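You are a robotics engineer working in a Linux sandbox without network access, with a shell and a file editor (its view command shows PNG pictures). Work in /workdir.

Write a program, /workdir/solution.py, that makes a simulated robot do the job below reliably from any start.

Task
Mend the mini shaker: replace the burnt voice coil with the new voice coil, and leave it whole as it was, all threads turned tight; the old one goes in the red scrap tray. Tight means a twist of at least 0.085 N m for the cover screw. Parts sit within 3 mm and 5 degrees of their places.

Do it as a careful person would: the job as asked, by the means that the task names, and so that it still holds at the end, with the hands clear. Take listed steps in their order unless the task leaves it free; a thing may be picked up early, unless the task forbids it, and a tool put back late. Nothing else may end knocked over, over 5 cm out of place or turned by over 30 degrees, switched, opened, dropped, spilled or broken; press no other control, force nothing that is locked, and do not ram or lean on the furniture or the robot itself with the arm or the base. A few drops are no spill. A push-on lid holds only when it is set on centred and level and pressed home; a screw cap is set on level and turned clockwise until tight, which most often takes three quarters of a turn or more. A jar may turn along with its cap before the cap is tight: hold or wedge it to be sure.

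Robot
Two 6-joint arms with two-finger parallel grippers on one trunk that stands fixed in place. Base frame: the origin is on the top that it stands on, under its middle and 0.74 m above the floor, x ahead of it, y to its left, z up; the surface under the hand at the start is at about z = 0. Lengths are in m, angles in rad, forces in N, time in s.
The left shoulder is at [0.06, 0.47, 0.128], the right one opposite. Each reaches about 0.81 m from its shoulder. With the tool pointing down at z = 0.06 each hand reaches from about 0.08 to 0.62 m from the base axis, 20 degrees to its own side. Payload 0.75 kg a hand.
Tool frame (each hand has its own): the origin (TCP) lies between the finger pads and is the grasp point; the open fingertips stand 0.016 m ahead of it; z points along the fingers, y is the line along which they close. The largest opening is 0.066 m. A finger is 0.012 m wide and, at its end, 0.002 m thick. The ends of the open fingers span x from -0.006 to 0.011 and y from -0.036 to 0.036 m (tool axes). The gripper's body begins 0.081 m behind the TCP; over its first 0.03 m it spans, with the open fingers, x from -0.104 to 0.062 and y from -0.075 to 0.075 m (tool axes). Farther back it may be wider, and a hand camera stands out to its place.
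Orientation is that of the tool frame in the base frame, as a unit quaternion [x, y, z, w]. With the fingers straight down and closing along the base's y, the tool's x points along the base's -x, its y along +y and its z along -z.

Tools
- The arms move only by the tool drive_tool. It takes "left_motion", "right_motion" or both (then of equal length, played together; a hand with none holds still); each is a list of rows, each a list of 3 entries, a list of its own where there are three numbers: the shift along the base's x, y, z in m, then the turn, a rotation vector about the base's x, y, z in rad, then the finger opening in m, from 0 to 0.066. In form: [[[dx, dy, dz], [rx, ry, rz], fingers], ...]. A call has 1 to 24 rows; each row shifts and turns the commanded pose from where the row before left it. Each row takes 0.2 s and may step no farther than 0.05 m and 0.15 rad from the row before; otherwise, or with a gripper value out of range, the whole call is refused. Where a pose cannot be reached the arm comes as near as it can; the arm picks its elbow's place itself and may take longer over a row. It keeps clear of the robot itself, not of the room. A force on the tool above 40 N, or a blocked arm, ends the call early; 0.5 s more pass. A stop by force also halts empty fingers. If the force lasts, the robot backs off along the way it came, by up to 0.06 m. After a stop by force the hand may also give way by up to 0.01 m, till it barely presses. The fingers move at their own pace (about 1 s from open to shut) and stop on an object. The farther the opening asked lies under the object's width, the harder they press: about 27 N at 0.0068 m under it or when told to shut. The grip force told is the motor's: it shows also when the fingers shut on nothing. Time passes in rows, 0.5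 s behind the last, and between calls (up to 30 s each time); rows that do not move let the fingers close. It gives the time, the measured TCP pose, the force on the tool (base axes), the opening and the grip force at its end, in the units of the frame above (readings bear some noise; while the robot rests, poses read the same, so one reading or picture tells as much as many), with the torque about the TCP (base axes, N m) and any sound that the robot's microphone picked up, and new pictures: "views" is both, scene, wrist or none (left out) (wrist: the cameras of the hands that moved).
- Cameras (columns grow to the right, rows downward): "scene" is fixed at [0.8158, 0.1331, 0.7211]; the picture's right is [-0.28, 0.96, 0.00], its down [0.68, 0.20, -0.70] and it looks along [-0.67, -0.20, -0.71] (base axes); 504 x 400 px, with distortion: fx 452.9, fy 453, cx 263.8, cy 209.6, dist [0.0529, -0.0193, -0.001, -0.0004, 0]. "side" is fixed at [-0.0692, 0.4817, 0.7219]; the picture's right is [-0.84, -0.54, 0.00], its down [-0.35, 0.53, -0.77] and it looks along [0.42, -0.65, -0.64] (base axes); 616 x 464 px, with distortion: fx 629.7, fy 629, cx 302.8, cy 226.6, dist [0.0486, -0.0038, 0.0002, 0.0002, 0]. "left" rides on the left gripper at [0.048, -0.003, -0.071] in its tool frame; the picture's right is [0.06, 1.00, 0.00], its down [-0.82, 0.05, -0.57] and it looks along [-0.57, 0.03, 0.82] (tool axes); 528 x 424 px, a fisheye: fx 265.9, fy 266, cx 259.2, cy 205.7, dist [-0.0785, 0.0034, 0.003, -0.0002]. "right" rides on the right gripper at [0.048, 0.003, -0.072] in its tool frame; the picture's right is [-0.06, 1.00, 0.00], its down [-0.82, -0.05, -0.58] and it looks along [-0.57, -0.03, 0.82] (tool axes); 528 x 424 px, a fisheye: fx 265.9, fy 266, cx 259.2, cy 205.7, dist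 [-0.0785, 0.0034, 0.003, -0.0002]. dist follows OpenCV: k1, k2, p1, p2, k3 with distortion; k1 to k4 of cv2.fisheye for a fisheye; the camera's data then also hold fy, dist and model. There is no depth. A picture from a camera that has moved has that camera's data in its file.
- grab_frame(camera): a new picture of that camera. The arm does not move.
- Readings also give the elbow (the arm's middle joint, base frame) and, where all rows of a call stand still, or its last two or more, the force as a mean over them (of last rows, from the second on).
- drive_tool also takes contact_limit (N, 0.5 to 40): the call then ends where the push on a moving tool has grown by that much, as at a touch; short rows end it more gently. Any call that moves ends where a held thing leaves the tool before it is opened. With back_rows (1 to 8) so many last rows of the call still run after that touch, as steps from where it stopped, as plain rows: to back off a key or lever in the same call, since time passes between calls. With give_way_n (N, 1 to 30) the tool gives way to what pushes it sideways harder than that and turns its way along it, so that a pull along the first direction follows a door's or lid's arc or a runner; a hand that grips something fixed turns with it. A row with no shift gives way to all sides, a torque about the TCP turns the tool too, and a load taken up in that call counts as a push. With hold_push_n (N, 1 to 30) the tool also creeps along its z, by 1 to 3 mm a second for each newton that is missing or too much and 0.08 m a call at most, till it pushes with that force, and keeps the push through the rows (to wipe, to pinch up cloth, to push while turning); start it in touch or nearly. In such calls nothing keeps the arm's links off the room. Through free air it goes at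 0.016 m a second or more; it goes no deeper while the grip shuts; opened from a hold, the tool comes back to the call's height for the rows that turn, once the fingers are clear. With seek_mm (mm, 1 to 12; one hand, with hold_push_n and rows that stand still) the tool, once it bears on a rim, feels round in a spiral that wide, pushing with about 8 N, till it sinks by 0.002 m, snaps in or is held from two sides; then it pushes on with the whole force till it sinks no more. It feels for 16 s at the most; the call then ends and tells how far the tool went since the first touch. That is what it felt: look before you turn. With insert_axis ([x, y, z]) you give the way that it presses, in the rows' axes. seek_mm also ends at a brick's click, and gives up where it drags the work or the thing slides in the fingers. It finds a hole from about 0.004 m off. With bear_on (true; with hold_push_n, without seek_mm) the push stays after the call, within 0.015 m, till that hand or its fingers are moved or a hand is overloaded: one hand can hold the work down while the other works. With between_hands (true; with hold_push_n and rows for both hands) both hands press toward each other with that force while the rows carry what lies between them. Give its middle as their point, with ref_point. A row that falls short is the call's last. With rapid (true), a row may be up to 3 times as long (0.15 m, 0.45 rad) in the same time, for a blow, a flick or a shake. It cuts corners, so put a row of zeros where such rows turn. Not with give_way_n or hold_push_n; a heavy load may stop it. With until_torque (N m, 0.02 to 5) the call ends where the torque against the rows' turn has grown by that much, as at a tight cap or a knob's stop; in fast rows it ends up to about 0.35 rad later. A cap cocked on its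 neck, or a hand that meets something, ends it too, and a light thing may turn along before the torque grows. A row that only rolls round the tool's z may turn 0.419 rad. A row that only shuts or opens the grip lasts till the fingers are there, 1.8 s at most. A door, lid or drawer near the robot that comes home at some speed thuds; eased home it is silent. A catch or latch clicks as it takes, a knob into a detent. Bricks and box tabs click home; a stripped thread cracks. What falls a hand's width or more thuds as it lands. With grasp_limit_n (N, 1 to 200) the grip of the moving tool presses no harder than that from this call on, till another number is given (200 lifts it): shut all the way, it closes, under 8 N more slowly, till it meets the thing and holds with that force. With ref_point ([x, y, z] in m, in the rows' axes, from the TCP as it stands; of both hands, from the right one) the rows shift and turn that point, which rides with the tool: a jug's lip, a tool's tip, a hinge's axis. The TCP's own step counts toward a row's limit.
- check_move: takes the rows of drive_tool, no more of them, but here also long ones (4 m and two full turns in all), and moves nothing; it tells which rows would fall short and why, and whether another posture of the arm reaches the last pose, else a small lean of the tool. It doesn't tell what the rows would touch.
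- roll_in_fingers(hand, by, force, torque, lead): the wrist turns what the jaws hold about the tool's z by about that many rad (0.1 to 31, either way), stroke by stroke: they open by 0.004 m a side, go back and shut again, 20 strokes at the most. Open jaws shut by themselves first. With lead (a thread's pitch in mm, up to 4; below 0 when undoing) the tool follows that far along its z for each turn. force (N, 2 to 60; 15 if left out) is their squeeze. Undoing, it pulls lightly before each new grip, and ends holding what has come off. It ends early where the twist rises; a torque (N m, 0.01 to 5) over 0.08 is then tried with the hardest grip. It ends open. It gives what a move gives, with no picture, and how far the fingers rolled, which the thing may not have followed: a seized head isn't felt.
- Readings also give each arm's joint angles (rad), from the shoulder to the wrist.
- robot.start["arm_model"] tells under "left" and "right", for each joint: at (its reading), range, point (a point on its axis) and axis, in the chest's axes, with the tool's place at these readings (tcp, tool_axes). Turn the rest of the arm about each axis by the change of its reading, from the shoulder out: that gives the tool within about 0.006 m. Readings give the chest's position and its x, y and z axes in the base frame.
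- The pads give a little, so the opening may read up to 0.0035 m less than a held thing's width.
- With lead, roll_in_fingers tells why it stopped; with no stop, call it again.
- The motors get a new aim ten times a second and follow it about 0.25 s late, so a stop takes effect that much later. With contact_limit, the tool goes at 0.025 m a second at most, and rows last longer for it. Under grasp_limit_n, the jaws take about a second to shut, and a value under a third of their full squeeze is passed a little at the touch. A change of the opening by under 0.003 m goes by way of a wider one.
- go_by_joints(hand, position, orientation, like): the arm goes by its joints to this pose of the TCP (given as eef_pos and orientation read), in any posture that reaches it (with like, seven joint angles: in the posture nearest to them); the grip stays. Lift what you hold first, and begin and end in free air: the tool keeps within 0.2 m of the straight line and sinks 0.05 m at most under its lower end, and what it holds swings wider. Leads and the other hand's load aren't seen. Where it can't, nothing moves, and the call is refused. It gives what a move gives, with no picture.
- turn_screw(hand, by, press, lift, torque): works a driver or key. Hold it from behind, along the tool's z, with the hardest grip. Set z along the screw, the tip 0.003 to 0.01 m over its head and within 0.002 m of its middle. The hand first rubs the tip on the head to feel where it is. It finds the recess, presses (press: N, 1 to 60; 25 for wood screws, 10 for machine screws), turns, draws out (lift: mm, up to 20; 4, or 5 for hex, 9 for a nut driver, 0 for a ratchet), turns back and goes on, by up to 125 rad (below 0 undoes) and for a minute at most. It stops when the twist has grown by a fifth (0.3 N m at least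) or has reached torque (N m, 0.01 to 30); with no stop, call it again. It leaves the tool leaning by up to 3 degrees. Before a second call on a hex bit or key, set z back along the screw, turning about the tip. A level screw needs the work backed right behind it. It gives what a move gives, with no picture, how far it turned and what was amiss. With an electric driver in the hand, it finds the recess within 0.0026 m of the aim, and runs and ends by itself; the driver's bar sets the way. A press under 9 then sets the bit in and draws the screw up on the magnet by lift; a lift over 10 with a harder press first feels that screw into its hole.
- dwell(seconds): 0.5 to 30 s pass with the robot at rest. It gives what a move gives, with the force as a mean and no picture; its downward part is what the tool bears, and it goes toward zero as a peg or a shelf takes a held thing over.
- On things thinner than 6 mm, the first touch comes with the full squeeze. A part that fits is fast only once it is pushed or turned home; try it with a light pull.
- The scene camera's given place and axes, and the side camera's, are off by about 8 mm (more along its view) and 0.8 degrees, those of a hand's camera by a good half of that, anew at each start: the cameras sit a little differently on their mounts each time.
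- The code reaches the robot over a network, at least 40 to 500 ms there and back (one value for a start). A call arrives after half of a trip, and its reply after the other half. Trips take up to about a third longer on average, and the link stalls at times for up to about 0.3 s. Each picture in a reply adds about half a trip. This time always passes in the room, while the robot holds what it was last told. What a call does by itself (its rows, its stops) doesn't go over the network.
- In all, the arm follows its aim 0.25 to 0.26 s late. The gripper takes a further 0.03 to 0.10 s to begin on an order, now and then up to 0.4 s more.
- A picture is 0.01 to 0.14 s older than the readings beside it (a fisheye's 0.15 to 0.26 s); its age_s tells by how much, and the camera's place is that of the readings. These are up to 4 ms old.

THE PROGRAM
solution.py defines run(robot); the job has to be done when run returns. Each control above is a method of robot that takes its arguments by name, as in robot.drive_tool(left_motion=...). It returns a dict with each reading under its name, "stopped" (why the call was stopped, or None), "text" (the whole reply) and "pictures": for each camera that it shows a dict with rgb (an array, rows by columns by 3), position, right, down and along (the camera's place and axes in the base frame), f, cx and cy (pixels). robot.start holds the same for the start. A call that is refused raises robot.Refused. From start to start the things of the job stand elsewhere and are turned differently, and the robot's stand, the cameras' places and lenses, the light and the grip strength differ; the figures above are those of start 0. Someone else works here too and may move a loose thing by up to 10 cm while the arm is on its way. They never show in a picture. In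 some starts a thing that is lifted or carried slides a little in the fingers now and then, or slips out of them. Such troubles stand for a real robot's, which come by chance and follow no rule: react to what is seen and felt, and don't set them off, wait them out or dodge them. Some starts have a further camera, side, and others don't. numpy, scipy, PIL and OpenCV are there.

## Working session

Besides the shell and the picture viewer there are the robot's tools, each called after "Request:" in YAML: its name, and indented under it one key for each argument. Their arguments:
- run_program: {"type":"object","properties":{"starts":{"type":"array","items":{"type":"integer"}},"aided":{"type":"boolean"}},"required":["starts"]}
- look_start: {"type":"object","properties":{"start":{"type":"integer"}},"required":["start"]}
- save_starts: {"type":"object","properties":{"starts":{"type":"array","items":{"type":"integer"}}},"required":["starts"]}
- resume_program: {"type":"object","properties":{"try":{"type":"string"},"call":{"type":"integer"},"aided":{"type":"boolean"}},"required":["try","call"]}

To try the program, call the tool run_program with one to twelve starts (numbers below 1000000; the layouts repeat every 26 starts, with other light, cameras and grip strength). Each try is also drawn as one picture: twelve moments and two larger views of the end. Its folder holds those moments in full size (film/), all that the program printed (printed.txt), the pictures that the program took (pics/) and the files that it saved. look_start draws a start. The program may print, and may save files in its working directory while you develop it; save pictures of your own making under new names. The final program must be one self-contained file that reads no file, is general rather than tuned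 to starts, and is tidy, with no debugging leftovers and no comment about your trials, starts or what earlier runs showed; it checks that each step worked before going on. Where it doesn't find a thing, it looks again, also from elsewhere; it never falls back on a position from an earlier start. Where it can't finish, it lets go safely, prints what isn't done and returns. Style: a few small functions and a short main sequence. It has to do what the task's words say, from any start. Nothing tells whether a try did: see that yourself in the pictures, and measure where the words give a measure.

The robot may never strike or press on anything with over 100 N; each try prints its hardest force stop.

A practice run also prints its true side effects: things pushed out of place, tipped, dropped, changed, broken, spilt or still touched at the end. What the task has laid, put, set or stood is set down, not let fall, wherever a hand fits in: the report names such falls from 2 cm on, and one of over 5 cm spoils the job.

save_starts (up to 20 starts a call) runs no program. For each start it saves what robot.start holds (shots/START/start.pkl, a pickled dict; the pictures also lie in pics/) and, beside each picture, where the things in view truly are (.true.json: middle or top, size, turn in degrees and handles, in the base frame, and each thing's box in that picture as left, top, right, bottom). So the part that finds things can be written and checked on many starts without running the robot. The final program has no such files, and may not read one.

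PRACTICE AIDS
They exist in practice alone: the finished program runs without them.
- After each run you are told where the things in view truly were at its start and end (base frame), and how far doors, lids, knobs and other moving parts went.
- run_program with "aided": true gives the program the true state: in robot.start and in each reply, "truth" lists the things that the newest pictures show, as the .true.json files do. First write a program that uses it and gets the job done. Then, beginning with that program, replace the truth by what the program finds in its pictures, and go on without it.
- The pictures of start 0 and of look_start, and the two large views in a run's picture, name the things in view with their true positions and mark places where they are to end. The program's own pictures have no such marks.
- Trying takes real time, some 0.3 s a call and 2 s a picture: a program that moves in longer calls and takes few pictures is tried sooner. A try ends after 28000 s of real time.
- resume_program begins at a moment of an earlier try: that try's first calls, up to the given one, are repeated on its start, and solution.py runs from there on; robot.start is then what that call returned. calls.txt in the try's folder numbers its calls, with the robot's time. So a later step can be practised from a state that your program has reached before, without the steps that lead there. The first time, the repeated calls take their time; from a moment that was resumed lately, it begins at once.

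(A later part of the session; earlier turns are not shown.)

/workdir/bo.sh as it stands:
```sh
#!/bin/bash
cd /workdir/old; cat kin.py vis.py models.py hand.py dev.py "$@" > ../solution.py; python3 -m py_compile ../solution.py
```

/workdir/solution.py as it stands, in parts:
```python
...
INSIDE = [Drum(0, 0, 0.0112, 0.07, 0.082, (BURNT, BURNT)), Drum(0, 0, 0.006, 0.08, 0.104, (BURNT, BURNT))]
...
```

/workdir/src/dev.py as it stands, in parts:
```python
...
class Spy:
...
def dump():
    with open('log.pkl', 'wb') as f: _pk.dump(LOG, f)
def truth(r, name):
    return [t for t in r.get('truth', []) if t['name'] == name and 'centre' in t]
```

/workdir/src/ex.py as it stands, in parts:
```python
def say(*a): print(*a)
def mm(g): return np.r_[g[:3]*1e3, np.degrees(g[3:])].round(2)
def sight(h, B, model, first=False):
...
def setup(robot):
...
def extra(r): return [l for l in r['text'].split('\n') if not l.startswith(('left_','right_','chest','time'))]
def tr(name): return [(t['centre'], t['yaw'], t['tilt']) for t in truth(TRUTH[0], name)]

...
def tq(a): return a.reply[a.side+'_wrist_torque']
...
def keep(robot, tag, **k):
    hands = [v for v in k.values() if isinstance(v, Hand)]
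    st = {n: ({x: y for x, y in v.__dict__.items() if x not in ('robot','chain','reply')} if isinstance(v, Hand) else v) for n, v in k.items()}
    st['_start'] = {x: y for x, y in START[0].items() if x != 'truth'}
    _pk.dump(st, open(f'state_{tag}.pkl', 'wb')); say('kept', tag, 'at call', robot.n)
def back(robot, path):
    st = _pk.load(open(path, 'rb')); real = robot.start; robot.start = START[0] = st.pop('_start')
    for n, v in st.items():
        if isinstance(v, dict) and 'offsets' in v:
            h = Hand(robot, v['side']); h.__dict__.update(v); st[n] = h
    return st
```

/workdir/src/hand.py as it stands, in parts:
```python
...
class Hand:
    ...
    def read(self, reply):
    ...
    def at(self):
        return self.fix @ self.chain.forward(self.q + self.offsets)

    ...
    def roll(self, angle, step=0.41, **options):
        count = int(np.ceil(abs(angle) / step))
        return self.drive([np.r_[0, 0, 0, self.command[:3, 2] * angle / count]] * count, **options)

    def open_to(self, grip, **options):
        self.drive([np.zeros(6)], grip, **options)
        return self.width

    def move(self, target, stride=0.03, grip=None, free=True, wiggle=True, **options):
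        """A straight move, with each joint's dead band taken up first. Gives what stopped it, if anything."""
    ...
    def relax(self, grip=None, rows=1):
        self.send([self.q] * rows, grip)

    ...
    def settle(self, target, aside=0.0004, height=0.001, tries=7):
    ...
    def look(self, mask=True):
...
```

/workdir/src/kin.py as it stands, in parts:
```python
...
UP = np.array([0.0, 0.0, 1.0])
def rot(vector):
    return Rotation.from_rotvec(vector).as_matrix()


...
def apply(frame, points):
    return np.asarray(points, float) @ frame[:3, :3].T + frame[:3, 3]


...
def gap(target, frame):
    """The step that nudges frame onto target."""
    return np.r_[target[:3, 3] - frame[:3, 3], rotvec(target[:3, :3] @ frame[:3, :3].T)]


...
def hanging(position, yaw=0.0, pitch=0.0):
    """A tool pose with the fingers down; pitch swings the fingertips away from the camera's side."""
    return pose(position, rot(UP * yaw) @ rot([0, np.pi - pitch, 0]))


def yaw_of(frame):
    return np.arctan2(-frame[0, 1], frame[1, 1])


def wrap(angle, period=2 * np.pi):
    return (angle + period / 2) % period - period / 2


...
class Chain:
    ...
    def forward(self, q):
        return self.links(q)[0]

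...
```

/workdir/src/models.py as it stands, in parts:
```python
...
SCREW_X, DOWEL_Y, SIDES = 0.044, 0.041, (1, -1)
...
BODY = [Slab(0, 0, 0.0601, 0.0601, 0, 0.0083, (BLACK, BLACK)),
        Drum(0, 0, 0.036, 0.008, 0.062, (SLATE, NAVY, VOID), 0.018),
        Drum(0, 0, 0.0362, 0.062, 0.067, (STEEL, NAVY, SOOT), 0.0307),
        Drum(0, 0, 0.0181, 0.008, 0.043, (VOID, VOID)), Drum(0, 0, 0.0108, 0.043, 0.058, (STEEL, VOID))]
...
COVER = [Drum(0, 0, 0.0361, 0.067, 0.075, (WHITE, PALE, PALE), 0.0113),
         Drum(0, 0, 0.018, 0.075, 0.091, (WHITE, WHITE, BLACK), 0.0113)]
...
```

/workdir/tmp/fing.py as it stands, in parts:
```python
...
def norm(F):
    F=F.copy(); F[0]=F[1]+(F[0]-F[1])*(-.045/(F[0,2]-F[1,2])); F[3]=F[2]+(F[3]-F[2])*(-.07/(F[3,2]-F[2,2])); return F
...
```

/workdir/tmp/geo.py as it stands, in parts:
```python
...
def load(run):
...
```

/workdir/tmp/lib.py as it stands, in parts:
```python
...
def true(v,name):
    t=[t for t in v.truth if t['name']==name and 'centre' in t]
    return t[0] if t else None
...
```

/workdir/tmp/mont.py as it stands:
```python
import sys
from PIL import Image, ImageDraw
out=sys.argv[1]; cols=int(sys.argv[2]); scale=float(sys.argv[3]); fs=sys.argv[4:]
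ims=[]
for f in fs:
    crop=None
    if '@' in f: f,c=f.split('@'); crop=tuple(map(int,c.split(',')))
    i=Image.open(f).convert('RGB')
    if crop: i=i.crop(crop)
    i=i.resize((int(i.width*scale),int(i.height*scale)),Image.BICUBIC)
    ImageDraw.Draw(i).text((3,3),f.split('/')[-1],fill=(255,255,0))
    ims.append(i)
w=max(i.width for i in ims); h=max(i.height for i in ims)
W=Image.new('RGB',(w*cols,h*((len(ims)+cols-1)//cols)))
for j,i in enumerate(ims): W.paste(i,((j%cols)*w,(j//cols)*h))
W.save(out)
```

```bash
cd /workdir && cut -c1-150 runs/017_start4/printed.txt
```

```text
after jump [ -2.7886  -2.4548 -19.6674   1.7664  -2.0425  -7.7797]
mount 1.0 [-2.98  1.14  5.87  0.23 -0.37 -0.06]
  sight share 0.98 [-0.32 -5.19  1.47  0.69  3.93  0.88]
  sight share 0.73 [ 0.67 -0.41  0.16 -0.2   0.18 -0.08]
  sight share 0.78 [-0.03  0.39  0.05 -0.19  0.19  0.2 ]
0.11 slack 0.012 tz 0.04 w 0.0181 [-2.3 -2.9 -2.9] (-123.0, [(70, -123.0), (70, -123.0)])  
0.16 slack 0.009 tz -0.06 w 0.0181 [3.6 4.9 0.6] (-123.0, [(70, -123.0), (70, -123.0)])  
0.21 slack 0.004 tz -0.02 w 0.0181 [ 0.7  0.4 -1.3] (-123.0, [(70, -123.0), (70, -123.0)])  
0.17 slack 0.002 tz -0.08 w 0.0181 [3.3 5.2 0.4] (-123.0, [(70, -123.0), (70, -123.0)])  
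0.12 slack -0.000 tz -0.09 w 0.0181 [ 0.   1.  -1.4] (-123.0, [(70, -123.0), (70, -123.0)])  
0.06 slack 0.011 tz -0.01 w 0.0181 [-0.3  0.9 -1.4] (-123.0, [(70, -123.0), (70, -123.0)])  
grip
0.08 slack 0.016 tz 0.05 w 0.0089 [1.5 3.5 0.7] (-123.0, [(70, -123.0), (70, -124.0)])  
0.12 slack 0.007 tz 0.02 w 0.0089 [1.8 2.1 0.7] (-123.0, [(70, -123.0), (70, -126.0)])  
0.14 slack 0.013 tz 0.06 w 0.0089 [ 0.   0.4 -0.3] (-123.0, [(70, -123.0), (70, -127.0)])  
0.17 slack 0.015 tz 0.03 w 0.0089 [2.  3.4 1.8] (-123.0, [(70, -123.0), (70, -128.0)])  
0.20 slack 0.015 tz 0.00 w 0.0089 [-0.1  0.4  0. ] (-123.0, [(70, -123.0), (70, -130.0)])  
0.23 slack 0.012 tz 0.01 w 0.0089 [0.4 0.3 0.5] (-123.0, [(70, -123.0), (70, -131.0)])  
0.26 slack 0.014 tz 0.03 w 0.0089 [ 1.   2.6 -0.5] (-123.0, [(70, -123.0), (70, -133.0)])  
0.29 slack 0.015 tz 0.06 w 0.0089 [ 0.2  0.7 -0.9] (-123.0, [(70, -123.0), (70, -133.0)])  
0.33 slack 0.010 tz 0.01 w 0.0089 [2.1 1.9 0. ] (-123.0, [(70, -123.0), (70, -133.0)])  
0.35 slack 0.010 tz -0.01 w 0.0089 [ 1.9  2.8 -1.4] (-123.0, [(70, -123.0), (70, -133.0)])  
0.38 slack 0.017 tz 0.11 w 0.0089 [-2.3 -4.3  0.8] (-123.0, [(70, -123.0), (70, -134.0)])  
0.41 slack 0.014 tz 0.05 w 0.0089 [3.4 4.4 2.8] (-123.0, [(70, -123.0), (70, -134.0)])  
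0.44 slack 0.018 tz 0.03 w 0.0089 [ 1.3  1.5 -0.3] (-123.0, [(70, -123.0), (70, -134.0)])  
0.47 slack 0.011 tz -0.03 w 0.0089 [ 0.1 -0.3  0.2] (-123.0, [(70, -123.0), (70, -134.0)])  
back
0.45 slack -0.003 tz -0.03 w 0.0089 [ 2.3  2.5 -0.1] (-123.0, [(70, -123.0), (70, -132.0)])  
0.40 slack 0.001 tz -0.05 w 0.0089 [ 1.8  2.7 -0.6] (-123.0, [(70, -123.0), (70, -130.0)])  
0.37 slack -0.004 tz -0.08 w 0.0089 [3.2 4.4 1.1] (-123.0, [(70, -123.0), (70, -128.0)])  
0.32 slack 0.001 tz -0.05 w 0.0089 [3.8 6.2 2.1] (-123.0, [(70, -123.0), (70, -125.0)])  
0.28 slack 0.003 tz 0.01 w 0.0089 [1.  0.8 0.4] (-123.0, [(70, -123.0), (70, -123.0)])  
0.25 slack -0.007 tz -0.07 w 0.0089 [ 1.2  0.8 -1.2] (-123.0, [(70, -123.0), (70, -121.0)])  
0.20 slack 0.002 tz 0.03 w 0.0089 [1.4 0.6 0.1] (-123.0, [(70, -123.0), (70, -118.0)])  
0.16 slack 0.005 tz 0.02 w 0.0089 [0.3 0.  1.1] (-123.0, [(70, -123.0), (70, -116.0)])  
0.12 slack 0.011 tz -0.04 w 0.0089 [ 1.6  2.6 -0.9] (-123.0, [(70, -123.0), (70, -113.0)])  
0.08 slack 0.004 tz 0.04 w 0.0089 [-1.3 -3.4  0. ] (-123.0, [(70, -123.0), (70, -111.0)])  
0.04 slack 0.004 tz 0.01 w 0.0089 [-2.3 -7.1  0.4] (-123.0, [(70, -123.0), (70, -109.0)])  
-0.00 slack 0.008 tz 0.05 w 0.0089 [-1.5 -2.5 -0.3] (-123.0, [(70, -123.0), (70, -106.0)])  
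-0.04 slack 0.003 tz -0.09 w 0.0089 [ 1.8  3.4 -0.5] (-123.0, [(70, -123.0), (70, -104.0)])  
-0.08 slack -0.002 tz 0.01 w 0.0089 [-2.1 -5.3  0.3] (-123.0, [(70, -123.0), (71, -102.0)])  
-0.12 slack 0.008 tz 0.01 w 0.0089 [-0.6 -1.2  0.1] (-123.0, [(70, -123.0), (71, -99.0)])  
-0.16 slack 0.000 tz -0.07 w 0.0089 [2.7 4.8 0.6] (-123.0, [(70, -123.0), (71, -97.0)])  
-0.20 slack 0.005 tz 0.05 w 0.0089 [0.7 0.1 0.2] (-123.0, [(70, -123.0), (71, -94.0)])  
-0.24 slack 0.003 tz -0.03 w 0.0089 [0.9 2.8 0.6] (-123.0, [(70, -123.0), (71, -92.0)])  
-0.28 slack 0.000 tz -0.06 w 0.0089 [0.7 0.1 0.6] (-123.0, [(70, -123.0), (71, -90.0)])  
-0.32 slack 0.009 tz 0.03 w 0.0089 [-1.3 -2.1 -0.1] (-123.0, [(70, -123.0), (71, -87.0)])  
-0.35 slack -0.005 tz -0.07 w 0.0089 [3.2 5.3 0.4] (-123.0, [(70, -123.0), (71, -85.0)])  
-0.39 slack -0.001 tz -0.05 w 0.0089 [-1.  -3.1 -0.8] (-123.0, [(70, -123.0), (71, -83.0)])  
-0.44 slack 0.002 tz 0.08 w 0.0089 [-2.  -3.3  0.2] (-123.0, [(70, -123.0), (71, -80.0)])  
-0.48 slack 0.009 tz -0.01 w 0.0089 [ 1.9  1.1 -0.6] (-123.0, [(70, -123.0), (71, -78.0)])  
on
-0.45 slack 0.011 tz -0.03 w 0.0089 [2.  2.6 0.4] (-123.0, [(70, -123.0), (71, -80.0)])  
-0.40 slack 0.011 tz 0.05 w 0.0089 [-1.5 -3.3  0.1] (-123.0, [(70, -123.0), (71, -82.0)])  
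-0.37 slack 0.013 tz 0.08 w 0.0089 [-1.5 -3.9 -0.4] (-123.0, [(70, -123.0), (71, -84.0)])  
-0.32 slack 0.005 tz 0.05 w 0.0089 [ 0.3 -0.1 -0.4] (-123.0, [(70, -123.0), (71, -86.0)])  
-0.28 slack 0.010 tz -0.03 w 0.0089 [ 3.   4.  -0.6] (-123.0, [(70, -123.0), (71, -88.0)])  
-0.24 slack 0.007 tz 0.07 w 0.0085 [-1.9 -4.2  0.6] (-123.0, [(70, -123.0), (71, -90.0)])  
-0.21 slack 0.014 tz 0.10 w 0.0085 [-3.1 -3.3  0.1] (-123.0, [(70, -123.0), (71, -91.0)])  
-0.16 slack 0.010 tz -0.04 w 0.0081 [ 0.2 -0.2  0.2] (-123.0, [(70, -123.0), (71, -91.0)])  
-0.13 slack 0.013 tz 0.11 w 0.0078 [-2.4 -3.3 -0.4] (-123.0, [(70, -123.0), (71, -85.0)])  
-0.08 slack 0.008 tz 0.03 w 0.0078 [2.  3.5 1.3] (-123.0, [(70, -123.0), (71, -86.0)])  
-0.04 slack 0.004 tz -0.06 w 0.0078 [ 1.   0.3 -0.4] (-123.0, [(70, -123.0), (71, -88.0)])  
-0.01 slack 0.015 tz -0.02 w 0.0078 [ 0.9  0.3 -0.2] (-123.0, [(70, -123.0), (71, -90.0)])  
0.04 slack 0.009 tz -0.04 w 0.0078 [1.4 1.6 1.4] (-123.0, [(70, -123.0), (71, -92.0)])  
0.07 slack 0.011 tz 0.01 w 0.0078 [ 0.3 -0.3  0.5] (-123.0, [(70, -123.0), (71, -94.0)])  
0.12 slack 0.009 tz -0.03 w 0.0078 [1.  0.2 0.9] (-123.0, [(70, -123.0), (71, -96.0)])  
0.16 slack 0.009 tz 0.01 w 0.0078 [-1.2 -3.1 -0.2] (-123.0, [(70, -123.0), (71, -99.0)])  
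0.20 slack 0.002 tz -0.04 w 0.0078 [ 0.1 -0.1 -0.3] (-123.0, [(70, -123.0), (71, -101.0)])  
0.23 slack 0.012 tz -0.06 w 0.0078 [3.  3.9 1.9] (-123.0, [(70, -123.0), (71, -103.0)])  
0.28 slack 0.007 tz -0.05 w 0.0078 [ 1.  -0.6 -0.1] (-123.0, [(70, -123.0), (70, -105.0)])  
0.32 slack 0.005 tz -0.04 w 0.0078 [2.5 2.7 2.5] (-123.0, [(70, -123.0), (70, -107.0)])  
0.35 slack 0.015 tz 0.08 w 0.0078 [-0.4 -1.9  0.1] (-123.0, [(70, -123.0), (70, -109.0)])  
0.39 slack 0.013 tz -0.01 w 0.0078 [2.8 3.6 2.8] (-123.0, [(70, -123.0), (70, -112.0)])  
0.43 slack 0.013 tz 0.07 w 0.0078 [ 0.6 -1.2 -0.1] (-123.0, [(70, -123.0), (70, -114.0)])  
0.47 slack 0.018 tz 0.08 w 0.0078 [1.6 1.6 0.6] (-123.0, [(70, -123.0), (70, -116.0)])  
```

```bash
cd /workdir && cat > old/e11.py <<'E'
def rel(B):
    b = tr('mini shaker body')[0]; sc = tr('cover screw')
    c, y, t = min(sc, key=lambda s: np.linalg.norm(np.array(s[0])[:2]-apply(B,[SCREW_X,0,0])[:2]))
    return 'body %d screw %d' % (b[1]-np.degrees(yaw_of(B)), wrap(y-b[1], 360))
def grip(a, B, hd, z):
    M = BODY+COVER+INSIDE
    P = apply(B, [SCREW_X, 0, 0]); a.open_to(.018)
    T = hanging(P+[0,0,.105]+rot(UP*hd)@[.003,0,0], hd); a.move(T); a.settle(T); sight(a, B, M)
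    T = hanging(P+[0,0,z]+rot(UP*hd)@[.003,0,0], hd); a.settle(T, .0004, .0005); w = a.open_to(0); say('grip', w, a.reply[a.side+'_gripper_force'], mm(gap(a.at,T)))
def run(robot):
    robot = Spy(robot)
    try:
        a, o, B, hd = setup(robot); M = BODY+COVER+INSIDE
        P = apply(B, [SCREW_X, 0, 0])
        a.move(hanging(P+[0,0,.135], hd), grip=0.018); sight(a, B, M)
        grip(a, B, hd, .092)
        for lim in (.03,.05,.07):
            q = a.q[5]; st = a.roll(-.3, .025, until_torque=lim); d = a.q[5]-q; a.look(); say('undo lim', lim, 'turned %.0f' % np.degrees(d), rel(B), (st or '')[:70])
        a.roll(-.3)
        for lim in (.03,.05,.07,.09,.11,.13,.16,.2):
            for _ in range(2):
                q = a.q[5]; st = a.roll(.6, .025, until_torque=lim); d = a.q[5]-q; w = a.width; t = tq(a)[2]; a.look(); say('lim', lim, 'turned %.0f' % np.degrees(d), rel(B), w, t, (st or '')[:70], extra(a.reply)[2:])
                if st: break
            grip(a, B, hd, .092); a.roll(-.45); a.look(); say('   back', rel(B))
        for lim in (.09,.12,.15,.2):
            q = a.q[5]; st = a.roll(1.6, .41, until_torque=lim); d = a.q[5]-q; w = a.width; a.look(); say('fast lim', lim, 'turned %.0f' % np.degrees(d), rel(B), w, (st or '')[:70], extra(a.reply)[2:])
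            grip(a, B, hd, .092); a.roll(-.8); a.look(); say('   back', rel(B))
    finally: dump()
E
./bo.sh ex.py e11.py
```

```text
(no output)
```

Request:
run_program:
  starts: [4]
  aided: true

```text
start 4: the program ran to its end; ended at 374 s after 261 calls; force stops 0; side effects: ms screw1 is still touched; picture: runs/018_start4/film.png
truly, at the start (base frame, m): mini shaker body middle [0.286, -0.109, 0.038], turned -123.0 degrees; new voice coil middle [0.375, -0.261, 0.031], turned -23.0 degrees; flexure ring middle [0.286, -0.109, 0.072], turned -123.0 degrees; shaker cover middle [0.286, -0.109, 0.079], turned -123.0 degrees; cover screw middle [0.31, -0.072, 0.07], turned -123.0 degrees; cover screw middle [0.262, -0.146, 0.07], turned -123.0 degrees; burnt voice coil middle [0.286, -0.109, 0.074], turned -123.0 degrees; red scrap tray top [0.365, 0.165, 0.004], turned -121.0 degrees; red scrap tray middle [0.365, 0.165, 0.015], turned -121.0 degrees; t-handle hex key middle [0.376, -0.424, 0.059], turned 14.0 degrees; spares board middle [0.347, -0.39, 0.02], turned -76.0 degrees; shaker leaflet middle [0.587, -0.033, 0.133], turned -82.0 degrees; orange t-shirt middle [0.621, -0.427, 0.03], its own corners (two of the hem, then the upper outer ends) [[0.589, -0.438, 0.009], [0.614, -0.445, 0.001], [0.679, -0.513, 0.001], [0.594, -0.327, 0.002]], the middle of its top edge [0.664, -0.41, 0.002], 22% lying open; red shop towel middle [0.62, 0.306, 0.023], its own corners [[0.692, 0.294, 0.011], [0.677, 0.224, 0.001], [0.648, 0.249, 0.02], [0.576, 0.405, 0.001]], 21% lying open; blue shop towel middle [0.35, 0.438, 0.016], its own corners [[0.361, 0.476, 0.001], [0.429, 0.432, 0.019], [0.403, 0.453, 0.019], [0.229, 0.484, 0.001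]], 29% lying open; red lead middle [0.462, -0.571, 0.003]
truly, at the end (base frame, m): mini shaker body middle [0.286, -0.109, 0.038], turned -123.0 degrees; new voice coil middle [0.375, -0.261, 0.031], turned -23.0 degrees; flexure ring middle [0.286, -0.109, 0.072], turned -123.0 degrees; shaker cover middle [0.286, -0.109, 0.079], turned -123.0 degrees; cover screw middle [0.31, -0.072, 0.07], turned -123.0 degrees; cover screw middle [0.262, -0.146, 0.07], turned -107.0 degrees; burnt voice coil middle [0.286, -0.109, 0.074], turned -123.0 degrees; red scrap tray top [0.365, 0.165, 0.004], turned -121.0 degrees; blue shop towel middle [0.35, 0.438, 0.016], its own corners [[0.361, 0.476, 0.001], [0.429, 0.432, 0.019], [0.403, 0.453, 0.019], [0.229, 0.484, 0.001]], 29% lying open; spares board middle [0.347, -0.39, 0.02], turned -76.0 degrees; t-handle hex key middle [0.376, -0.424, 0.059], turned 14.0 degrees; shaker leaflet middle [0.587, -0.033, 0.133], turned -82.0 degrees; red scrap tray middle [0.365, 0.165, 0.015], turned -121.0 degrees; red plug middle [0.219, -0.572, 0.007], turned 90.0 degrees; red shop towel middle [0.62, 0.306, 0.023], its own corners [[0.692, 0.294, 0.011], [0.677, 0.224, 0.001], [0.648, 0.249, 0.02], [0.576, 0.405, 0.001]], 21% lying open
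pped in row 22 (right hand): the torque grew by the amount asked; t []
  sight share 0.77 [-0.26 -0.33  0.12 -0.15  0.09  0.11]
grip 0.0085 29.2 [ 0.53  0.26  2.07  0.09 -0.33  0.05]
   back body 0 screw -3
lim 0.07 turned 34 body 0 screw -20 0.0081 0.06  []
lim 0.07 turned 36 body 0 screw -20 0.0 0.02 stopped in row 24 (right hand): the held thing left the tool; the comm []
  sight share 0.80 [ 0.23  0.24  0.03  0.13 -0.04  0.06]
grip 0.0085 29.1 [ 0.32 -0.03  0.43  0.01 -0.48  0.21]
   back body 0 screw -2
lim 0.09 turned 21 body 0 screw -21 0.0078 -0.01 stopped in row 17 (right hand): the torque grew by the amount asked; t []
  sight share 0.79 [-0.06 -0.02 -0.09  0.02  0.   -0.1 ]
grip 0.0078 29.5 [ 0.53  0.4   1.78  0.3  -0.22  0.57]
   back body 0 screw -5
lim 0.11 turned 14 body 0 screw -16 0.0078 -0.03 stopped in row 12 (right hand): the torque grew by the amount asked; t []
  sight share 0.79 [-0.06 -0.09  0.05 -0.05  0.02  0.1 ]
grip 0.0089 28.7 [ 0.19 -0.24  0.09  0.05 -0.25  0.58]
   back body 0 screw -3
lim 0.13 turned 33 body 0 screw -19 0.0089 0.14  []
lim 0.13 turned 35 body 0 screw -20 0.0085 0.08  []
  sight share 0.80 [ 0.12  0.1  -0.04  0.02 -0.06  0.03]
grip 0.0085 28.6 [ 0.19 -0.51 -0.46 -0.15  0.15  0.05]
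   back body 0 screw -5
lim 0.16 turned 33 body 0 screw -19 0.0089 0.16  []
lim 0.16 turned 36 body 0 screw -20 0.0085 0.08  []
  sight share 0.77 [-0.25  0.1   0.1  -0.04 -0.    0.05]
grip 0.0085 28.9 [ 0.18  0.   -0.18  0.52 -0.   -0.03]
   back body 0 screw -5
lim 0.2 turned 34 body 0 screw -19 0.0089 0.11  []
lim 0.2 turned 35 body 0 screw -20 0.0085 0.1  []
  sight share 0.76 [ 0.08  0.09  0.04  0.01  0.01 -0.02]
grip 0.0085 29.3 [ 0.24  0.01 -0.96 -0.1   0.4   0.35]
   back body 0 screw -5
fast lim 0.09 turned 92 body 0 screw -23 0.0089  []
  sight share 0.79 [ 0.29 -0.05  0.02 -0.07 -0.13 -0.26]
grip 0.0085 29.4 [ 0.23  0.07  0.43  0.33 -0.12  0.09]
   back body 0 screw 15
fast lim 0.12 turned 92 body 0 screw -20 0.0085  []
  sight share 0.80 [-0.08 -0.17  0.02  0.08  0.19  0.27]
grip 0.0085 29.0 [ 0.06  0.02 -0.12 -0.06  0.12  0.29]
   back body 0 screw 16
fast lim 0.15 turned 93 body 0 screw -23 0.0085  []
  sight share 0.79 [ 0.07 -0.06  0.02  0.03 -0.04  0.02]
grip 0.0085 29.2 [ 0.37 -0.11 -0.02  0.08 -0.1  -0.04]
   back body 0 screw 14
fast lim 0.2 turned 93 body 0 screw -20 0.0085  []
  sight share 0.80 [ 0.07  0.15  0.11 -0.04 -0.02 -0.07]
grip 0.0078 29.4 [-0.07 -0.99  1.2   0.13 -0.03  0.45]
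   back body 0 screw 16
```

```bash
cd /workdir && grep -v sight runs/018_start4/printed.txt | cut -c1-150 | head -32
```

```text
after jump [ -1.4739  -5.7898 -15.1358   1.4442  -3.9972  -9.7796]
mount 1.0 [-2.99  1.14  5.86  0.23 -0.36 -0.06]
grip 0.0089 29.0 [ 0.12 -0.34 -0.15 -0.05  0.15  0.21]
undo lim 0.03 turned -17 body 0 screw 17 
undo lim 0.05 turned -17 body 0 screw 34 
undo lim 0.07 turned -17 body 0 screw 51 
lim 0.03 turned 34 body 0 screw 35 0.0089 0.02  []
lim 0.03 turned 29 body 0 screw 6 0.0089 -0.02 stopped in row 21 (right hand): the torque grew by the amount asked; t []
grip 0.0089 28.5 [ 1.08  1.1   0.39  0.52 -0.47 -0.1 ]
   back body 0 screw 31
lim 0.05 turned 34 body 0 screw -1 0.0089 0.04  []
lim 0.05 turned 30 body 0 screw -6 0.0078 -0.04 stopped in row 22 (right hand): the torque grew by the amount asked; t []
grip 0.0085 29.2 [ 0.53  0.26  2.07  0.09 -0.33  0.05]
   back body 0 screw -3
lim 0.07 turned 34 body 0 screw -20 0.0081 0.06  []
lim 0.07 turned 36 body 0 screw -20 0.0 0.02 stopped in row 24 (right hand): the held thing left the tool; the comm []
grip 0.0085 29.1 [ 0.32 -0.03  0.43  0.01 -0.48  0.21]
   back body 0 screw -2
lim 0.09 turned 21 body 0 screw -21 0.0078 -0.01 stopped in row 17 (right hand): the torque grew by the amount asked; t []
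grip 0.0078 29.5 [ 0.53  0.4   1.78  0.3  -0.22  0.57]
   back body 0 screw -5
lim 0.11 turned 14 body 0 screw -16 0.0078 -0.03 stopped in row 12 (right hand): the torque grew by the amount asked; t []
grip 0.0089 28.7 [ 0.19 -0.24  0.09  0.05 -0.25  0.58]
   back body 0 screw -3
lim 0.13 turned 33 body 0 screw -19 0.0089 0.14  []
lim 0.13 turned 35 body 0 screw -20 0.0085 0.08  []
grip 0.0085 28.6 [ 0.19 -0.51 -0.46 -0.15  0.15  0.05]
   back body 0 screw -5
lim 0.16 turned 33 body 0 screw -19 0.0089 0.16  []
lim 0.16 turned 36 body 0 screw -20 0.0085 0.08  []
grip 0.0085 28.9 [ 0.18  0.   -0.18  0.52 -0.   -0.03]
   back body 0 screw -5
```

```bash
cd /workdir
python3 - <<'E'
import json
for c in ['scene','side','right']:
    d=json.load(open(f'shots/4/pics/000_{c}.true.json'))
    for t in d['things']:
        if 'key' in t['name'] or 'board' in t['name'] or 'screw' in t['name']: print(c,t)
E
cat > old/e12.py <<'E'
def run(robot):
    robot = Spy(robot)
    try:
        a, o, B, hd = setup(robot); M = BODY+COVER+INSIDE; c = B[:3,3]
        for dy in (1.2,-1.2):
            a.move(hanging(c+[0,0,.15], hd+dy)); a.relax(); sight(a, B, M)
        t = truth(robot.start, 't-handle hex key')[0]; K = np.r_[t['centre'][:2], 0]; ky = np.radians(t['yaw'])
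        a.move(hanging(c+[0,0,.2], hd)); a.move(hanging(K+[0,0,.2], ky))
        keep(robot, 'overkey', a=a, o=o, B=B, hd=hd, K=K, ky=ky)
        for dy, z, off, pitch in [(0,.2,0,0),(0,.16,0,0),(0,.14,.02,0),(1.57,.15,0,0),(1.57,.15,-.04,0),(1.57,.15,-.03,-.5),(.8,.15,-.04,0),(0,.15,-.05,0),(0,.10,-.09,0),(0,.12,-.06,.5),(0,.15,-.05,0),(-1,.16,-.03,0)]:
            d = rot(UP*(ky+dy)) @ [off,0,z]
            try: a.move(hanging(K+d, ky+dy, pitch)); a.relax(); a.look()
            except Trouble as e: say(e)
    finally: dump()
E
./bo.sh ex.py e12.py
```

```text
scene {'name': 'cover screw', 'centre': [0.31, -0.072, 0.07], 'size': [0.01, 0.01, 0.021], 'yaw': -123.0, 'tilt': 0, 'foot_top_z': [0.06, 0.081], 'box': [237, 244, 242, 251]}
scene {'name': 'cover screw', 'centre': [0.262, -0.146, 0.07], 'size': [0.01, 0.01, 0.021], 'yaw': -123.0, 'tilt': 0, 'foot_top_z': [0.06, 0.081], 'box': [204, 220, 210, 226]}
scene {'name': 't-handle hex key', 'centre': [0.376, -0.424, 0.059], 'size': [0.072, 0.016, 0.102], 'yaw': 14.0, 'tilt': 0, 'foot_top_z': [0.008, 0.11], 'box': [23, 220, 48, 261]}
scene {'name': 'spares board', 'centre': [0.347, -0.39, 0.02], 'size': [0.16, 0.14, 0.04], 'yaw': -76.0, 'tilt': 0, 'foot_top_z': [0.0, 0.04], 'box': [21, 233, 124, 295]}
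side {'name': 'cover screw', 'centre': [0.31, -0.072, 0.07], 'size': [0.01, 0.01, 0.021], 'yaw': -123.0, 'tilt': 0, 'foot_top_z': [0.06, 0.081], 'box': [315, 275, 320, 280]}
side {'name': 'cover screw', 'centre': [0.262, -0.146, 0.07], 'size': [0.01, 0.01, 0.021], 'yaw': -123.0, 'tilt': 0, 'foot_top_z': [0.06, 0.081], 'box': [319, 309, 325, 316]}
side {'name': 't-handle hex key', 'centre': [0.376, -0.424, 0.059], 'size': [0.072, 0.016, 0.102], 'yaw': 14.0, 'tilt': 0, 'foot_top_z': [0.008, 0.11], 'box': [472, 358, 501, 399]}
side {'name': 'spares board', 'centre': [0.347, -0.39, 0.02], 'size': [0.16, 0.14, 0.04], 'yaw': -76.0, 'tilt': 0, 'foot_top_z': [0.0, 0.04], 'box': [392, 353, 511, 463]}
right {'name': 'cover screw', 'centre': [0.31, -0.072, 0.07], 'size': [0.01, 0.01, 0.021], 'yaw': -123.0, 'tilt': 0, 'foot_top_z': [0.06, 0.081], 'box': [404, 68, 418, 81]}
right {'name': 'cover screw', 'centre': [0.262, -0.146, 0.07], 'size': [0.01, 0.01, 0.021], 'yaw': -123.0, 'tilt': 0, 'foot_top_z': [0.06, 0.081], 'box': [332, 7, 348, 20]}
right {'name': 't-handle hex key', 'centre': [0.376, -0.424, 0.059], 'size': [0.072, 0.016, 0.102], 'yaw': 14.0, 'tilt': 0, 'foot_top_z': [0.008, 0.11], 'box': [37, 121, 93, 196]}
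right {'name': 'spares board', 'centre': [0.347, -0.39, 0.02], 'size': [0.16, 0.14, 0.04], 'yaw': -76.0, 'tilt': 0, 'foot_top_z': [0.0, 0.04], 'box': [49, 25, 204, 180]}
```

Request:
run_program:
  starts: [4]
  aided: true

```text
start 4: the program ran to its end; ended at 64 s after 51 calls; force stops 0; side effects: none; picture: runs/019_start4/film.png
truly, at the start (base frame, m): mini shaker body middle [0.286, -0.109, 0.038], turned -123.0 degrees; new voice coil middle [0.375, -0.261, 0.031], turned -23.0 degrees; flexure ring middle [0.286, -0.109, 0.072], turned -123.0 degrees; shaker cover middle [0.286, -0.109, 0.079], turned -123.0 degrees; cover screw middle [0.31, -0.072, 0.07], turned -123.0 degrees; cover screw middle [0.262, -0.146, 0.07], turned -123.0 degrees; burnt voice coil middle [0.286, -0.109, 0.074], turned -123.0 degrees; red scrap tray top [0.365, 0.165, 0.004], turned -121.0 degrees; red scrap tray middle [0.365, 0.165, 0.015], turned -121.0 degrees; t-handle hex key middle [0.376, -0.424, 0.059], turned 14.0 degrees; spares board middle [0.347, -0.39, 0.02], turned -76.0 degrees; shaker leaflet middle [0.587, -0.033, 0.133], turned -82.0 degrees; orange t-shirt middle [0.621, -0.427, 0.03], its own corners (two of the hem, then the upper outer ends) [[0.589, -0.438, 0.009], [0.614, -0.445, 0.001], [0.679, -0.513, 0.001], [0.594, -0.327, 0.002]], the middle of its top edge [0.664, -0.41, 0.002], 22% lying open; red shop towel middle [0.62, 0.306, 0.023], its own corners [[0.692, 0.294, 0.011], [0.677, 0.224, 0.001], [0.648, 0.249, 0.02], [0.576, 0.405, 0.001]], 21% lying open; blue shop towel middle [0.35, 0.438, 0.016], its own corners [[0.361, 0.476, 0.001], [0.429, 0.432, 0.019], [0.403, 0.453, 0.019], [0.229, 0.484, 0.001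]], 29% lying open; red lead middle [0.462, -0.571, 0.003]
truly, at the end (base frame, m): mini shaker body middle [0.286, -0.109, 0.038], turned -123.0 degrees; new voice coil middle [0.375, -0.261, 0.031], turned -23.0 degrees; flexure ring middle [0.286, -0.109, 0.072], turned -123.0 degrees; shaker cover middle [0.286, -0.109, 0.079], turned -123.0 degrees; cover screw middle [0.31, -0.072, 0.07], turned -123.0 degrees; cover screw middle [0.262, -0.146, 0.07], turned -123.0 degrees; burnt voice coil middle [0.286, -0.109, 0.074], turned -123.0 degrees; red scrap tray top [0.365, 0.165, 0.004], turned -121.0 degrees; t-handle hex key middle [0.376, -0.424, 0.059], turned 14.0 degrees; spares board middle [0.347, -0.39, 0.02], turned -76.0 degrees; red lead middle [0.462, -0.571, 0.003]; blue shop towel middle [0.35, 0.438, 0.016], its own corners [[0.361, 0.476, 0.001], [0.429, 0.432, 0.019], [0.403, 0.453, 0.019], [0.229, 0.484, 0.001]], 29% lying open; red plug middle [0.219, -0.572, 0.007], turned 90.0 degrees; yellow lead middle [0.462, -0.595, 0.003]; yellow plug middle [0.219, -0.596, 0.007], turned 90.0 degrees; green lead middle [0.462, -0.618, 0.003]
after jump [ -2.2799  -5.5067 -14.06     2.0075  -5.0964  -3.7799]
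mount 1.0 [-2.98  1.13  5.86  0.22 -0.37 -0.06]
  sight share 0.98 [-0.36 -5.22  1.54  0.67  3.9   0.9 ]
  sight share 0.98 [ 0.51 -0.03 -0.1  -0.13 -0.12 -0.01]
  sight share 0.99 [-0.51  0.72  0.23  0.44  0.01 -0.  ]
kept overkey at call 15
```

```bash
cd /workdir && ls runs/019_start4/pics | grep png | tr '\n' ' '; python3 tmp/mont.py tmp/m.png 4 0.8 $(ls runs/019_start4/pics/*right.png | tail -12)
```

```text
000_left.png 000_right.png 000_scene.png 000_side.png 006_right.png 007_right.png 011_right.png 016_right.png 023_right.png 026_right.png 029_right.png 033_right.png 036_right.png 040_right.png 043_right.png 047_right.png 050_right.png 054_right.png 057_right.png 061_right.png 
```

View /workdir/tmp/m.png

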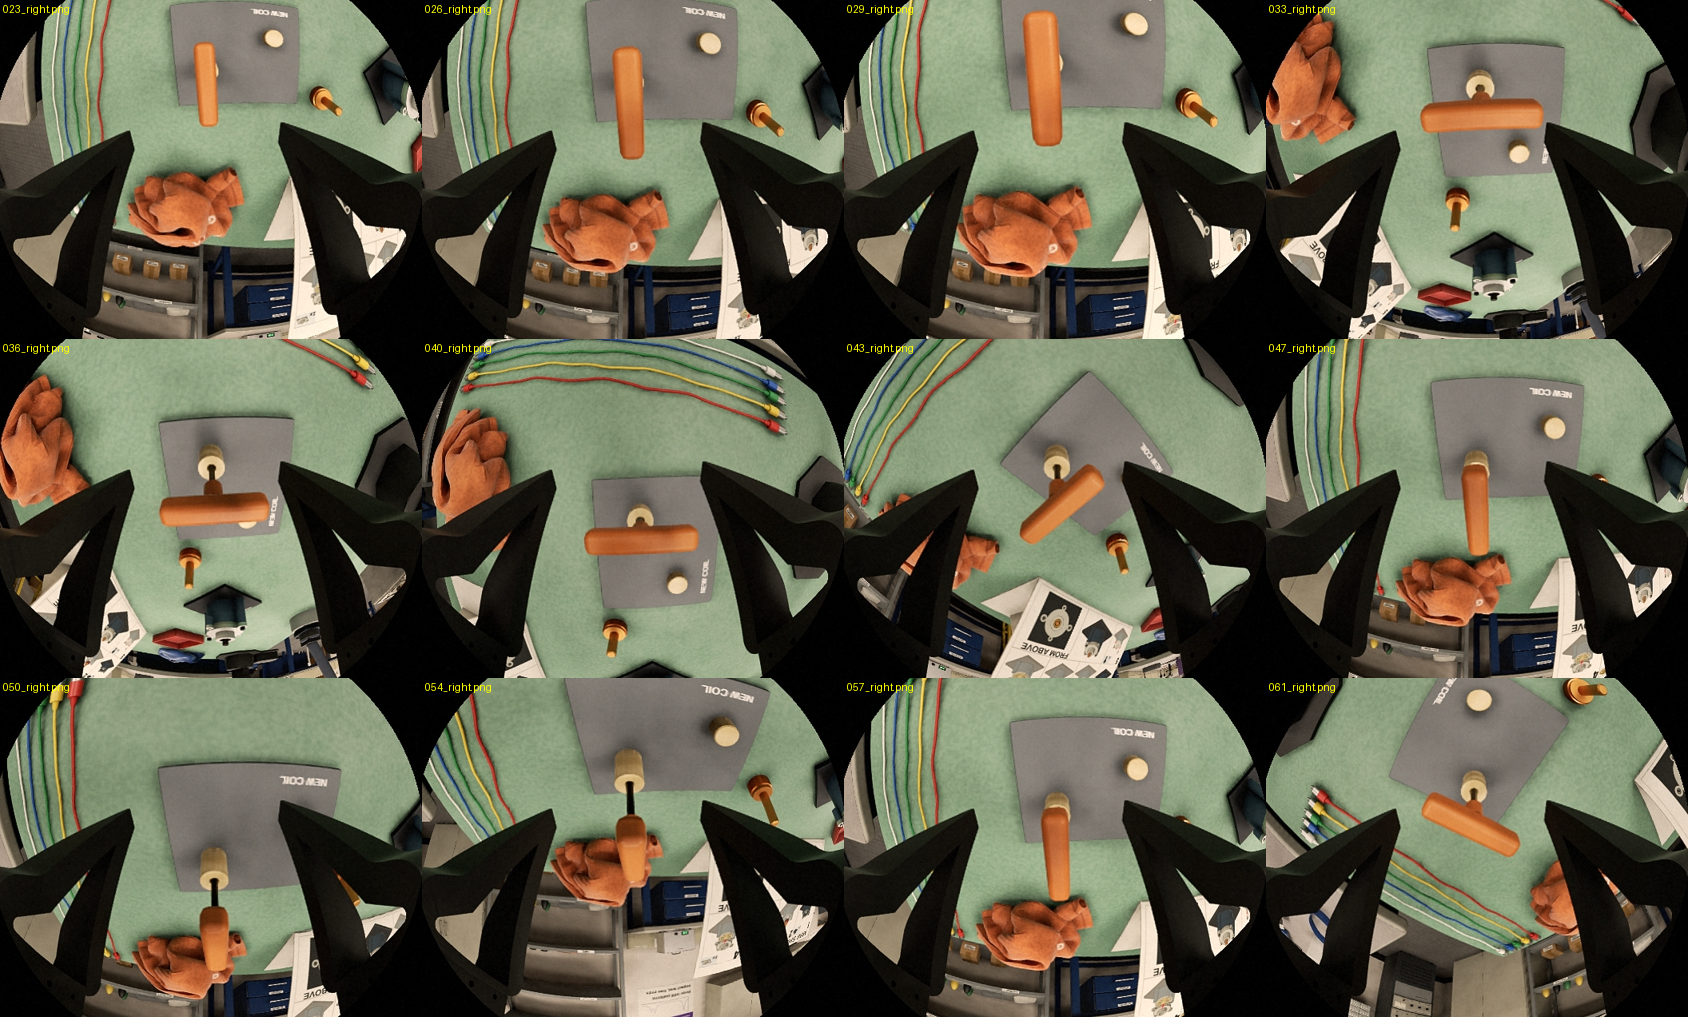

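```bash
cd /workdir && cat > old/e13.py <<'E'
def rel(B):
    b = tr('mini shaker body')[0]; sc = tr('cover screw')
    c, y, t = min(sc, key=lambda s: np.linalg.norm(np.array(s[0])[:2]-apply(B,[SCREW_X,0,0])[:2]))
    return 'body %s %d screw %d key %s' % (b[0][:2], b[1]-np.degrees(yaw_of(B)), wrap(y-b[1], 360), tr('t-handle hex key'))
def run(robot):
    robot = Spy(robot)
    try:
        S = back(robot, '/workdir/runs/019_start4/state_overkey.pkl'); a,B,hd,K,ky = S['a'],S['B'],S['hd'],S['K'],S['ky']; c = B[:3,3]
        M = BODY+COVER+INSIDE
        a.move(hanging(K+[0,0,.14], ky), grip=.04); T = hanging(K+[0,0,.101], ky); a.move(T, .01); a.settle(T); a.look()
        say('w', a.open_to(0)); a.look(); say(tr('t-handle hex key'), a.at[:3,3])
        a.move(hanging(K+[0,0,.15], ky), .01); a.look(); say(tr('t-handle hex key'), a.at[:3,3], a.force)
        a.move(hanging(K+[0,0,.22], ky)); P = apply(B, [SCREW_X,0,0])
        a.move(hanging(P+[0,0,.22], hd)); T = hanging(P+[0,0,.18], hd); a.move(T, .01); a.settle(T); sight(a, B, M); a.settle(T); a.look()
        say(rel(B), a.at[:3,3], P)
        keep(robot, 'keyover', a=a, o=S['o'], B=B, hd=hd, K=K, ky=ky)
        t0 = a.reply['time']
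        r = a.read(robot.turn_screw(hand=a.side, by=1.5, press=10, lift=5, torque=.15)); say(r['time']-t0, extra(r), a.force, tq(a)); a.look()
        say(rel(B), a.at[:3,3], mm(gap(a.at, T)))
        keep(robot, 'turned', a=a, o=S['o'], B=B, hd=hd, K=K, ky=ky)
    finally: dump()
E
./bo.sh ex.py e13.py
```

```text
(no output)
```

Request:
resume_program:
  try: "019_start4"
  call: 15
  aided: true

```text
start 4: the program ran to its end; ended at 73 s after 23 calls; force stops 0; side effects: ms key is still touched; picture: runs/020_start4/film.png
truly, at the start (base frame, m): mini shaker body middle [0.286, -0.109, 0.038], turned -123.0 degrees; new voice coil middle [0.375, -0.261, 0.031], turned -23.0 degrees; flexure ring middle [0.286, -0.109, 0.072], turned -123.0 degrees; shaker cover middle [0.286, -0.109, 0.079], turned -123.0 degrees; cover screw middle [0.31, -0.072, 0.07], turned -123.0 degrees; cover screw middle [0.262, -0.146, 0.07], turned -123.0 degrees; burnt voice coil middle [0.286, -0.109, 0.074], turned -123.0 degrees; red scrap tray top [0.365, 0.165, 0.004], turned -121.0 degrees; red scrap tray middle [0.365, 0.165, 0.015], turned -121.0 degrees; t-handle hex key middle [0.376, -0.424, 0.059], turned 14.0 degrees; spares board middle [0.347, -0.39, 0.02], turned -76.0 degrees; shaker leaflet middle [0.587, -0.033, 0.133], turned -82.0 degrees; orange t-shirt middle [0.621, -0.427, 0.03], its own corners (two of the hem, then the upper outer ends) [[0.589, -0.438, 0.009], [0.614, -0.445, 0.001], [0.679, -0.513, 0.001], [0.594, -0.327, 0.002]], the middle of its top edge [0.664, -0.41, 0.002], 22% lying open; red shop towel middle [0.62, 0.306, 0.023], its own corners [[0.692, 0.294, 0.011], [0.677, 0.224, 0.001], [0.648, 0.249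, 0.02], [0.576, 0.405, 0.001]], 21% lying open; blue shop towel middle [0.35, 0.438, 0.016], its own corners [[0.361, 0.476, 0.001], [0.429, 0.432, 0.019], [0.403, 0.453, 0.019], [0.229, 0.484, 0.001]], 29% lying open; red lead middle [0.462, -0.571, 0.003]
truly, at the end (base frame, m): mini shaker body middle [0.286, -0.109, 0.038], turned -123.0 degrees; new voice coil middle [0.375, -0.261, 0.031], turned -23.0 degrees; flexure ring middle [0.286, -0.109, 0.072], turned -123.0 degrees; shaker cover middle [0.286, -0.109, 0.079], turned -123.0 degrees; cover screw middle [0.31, -0.072, 0.07], turned -123.0 degrees; cover screw middle [0.262, -0.146, 0.07], turned -123.0 degrees; burnt voice coil middle [0.286, -0.109, 0.074], turned -123.0 degrees; red scrap tray top [0.365, 0.165, 0.004], turned -121.0 degrees; t-handle hex key middle [0.265, -0.153, 0.122], turned 56.0 degrees; blue shop towel middle [0.35, 0.438, 0.016], its own corners [[0.361, 0.476, 0.001], [0.429, 0.432, 0.019], [0.403, 0.453, 0.019], [0.229, 0.484, 0.001]], 29% lying open; spares board middle [0.347, -0.39, 0.02], turned -76.0 degrees; red scrap tray middle [0.365, 0.165, 0.015], turned -121.0 degrees; shaker leaflet middle [0.587, -0.033, 0.133], turned -82.0 degrees; red plug middle [0.219, -0.572, 0.007], turned 90.0 degrees; red shop towel middle [0.62, 0.306, 0.023], its own corners [[0.692, 0.294, 0.011], [0.677, 0.224, 0.001], [0.648, 0.249, 0.02], [0.576, 0.405, 0.001]], 21% lying open
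w 0.0148
[([0.376, -0.424, 0.059], 14.0, 0)] [ 0.3761 -0.4242  0.1014]
[([0.377, -0.423, 0.112], 14.0, 1)] [ 0.3762 -0.4235  0.1539] [-0.2  0.4 -3.9]
  sight share 0.34 [0. 0. 0. 0. 0. 0.]
body [0.286, -0.109] 0 screw 0 key [([0.26, -0.15, 0.138], 58.0, 0)] [ 0.2618 -0.1455  0.1802] [ 0.262  -0.1459  0.    ]
kept keyover at call 21
21.799999999999997 ['turned: 0.0', 'stopped: the bit has slid off the head'] [ 1.2  1.1 -7.8] [0.25, -0.18, 0.11]
body [0.286, -0.109] 0 screw 0 key [([0.265, -0.153, 0.122], 56.0, 33)] [ 0.25   -0.1676  0.1598] [-12.02 -21.7  -20.21  27.04 -24.06  -3.21]
kept turned at call 23
```

```bash
cd /workdir && tail -4 runs/020_start4/calls.txt; cat > old/e14.py <<'E'
def rel(B):
    b = tr('mini shaker body')[0]; sc = tr('cover screw')
    c, y, t = min(sc, key=lambda s: np.linalg.norm(np.array(s[0])[:2]-apply(B,[SCREW_X,0,0])[:2]))
    return 'body %s %d screw %d key %s' % (b[0][:2], b[1]-np.degrees(yaw_of(B)), wrap(y-b[1], 360), tr('t-handle hex key'))
def run(robot):
    robot = Spy(robot)
    try:
        S = back(robot, '/workdir/runs/020_start4/state_keyover.pkl'); a,B,hd,K,ky = S['a'],S['B'],S['hd'],S['K'],S['ky']; c = B[:3,3]
        P = apply(B, [SCREW_X,0,0])
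        T = hanging(P+[.002,.0043,.180], hd); a.settle(T); a.look()
        say(rel(B), a.at[:3,3], P)
        t0 = a.reply['time']
        r = a.read(robot.turn_screw(hand=a.side, by=1.5, press=10, lift=5, torque=.15)); say(r['time']-t0, extra(r), a.force, tq(a)); a.look()
        a.command = a.chain.forward(a.q)
        say(rel(B), a.at[:3,3], mm(gap(a.at, T)))
        keep(robot, 'turned', a=a, o=S['o'], B=B, hd=hd, K=K, ky=ky)
    finally: dump()
E
./bo.sh ex.py e14.py
```

```text
35 50.8 s drive_tool
36 50.9 s grab_frame
37 72.6 s turn_screw
38 72.7 s grab_frame
```

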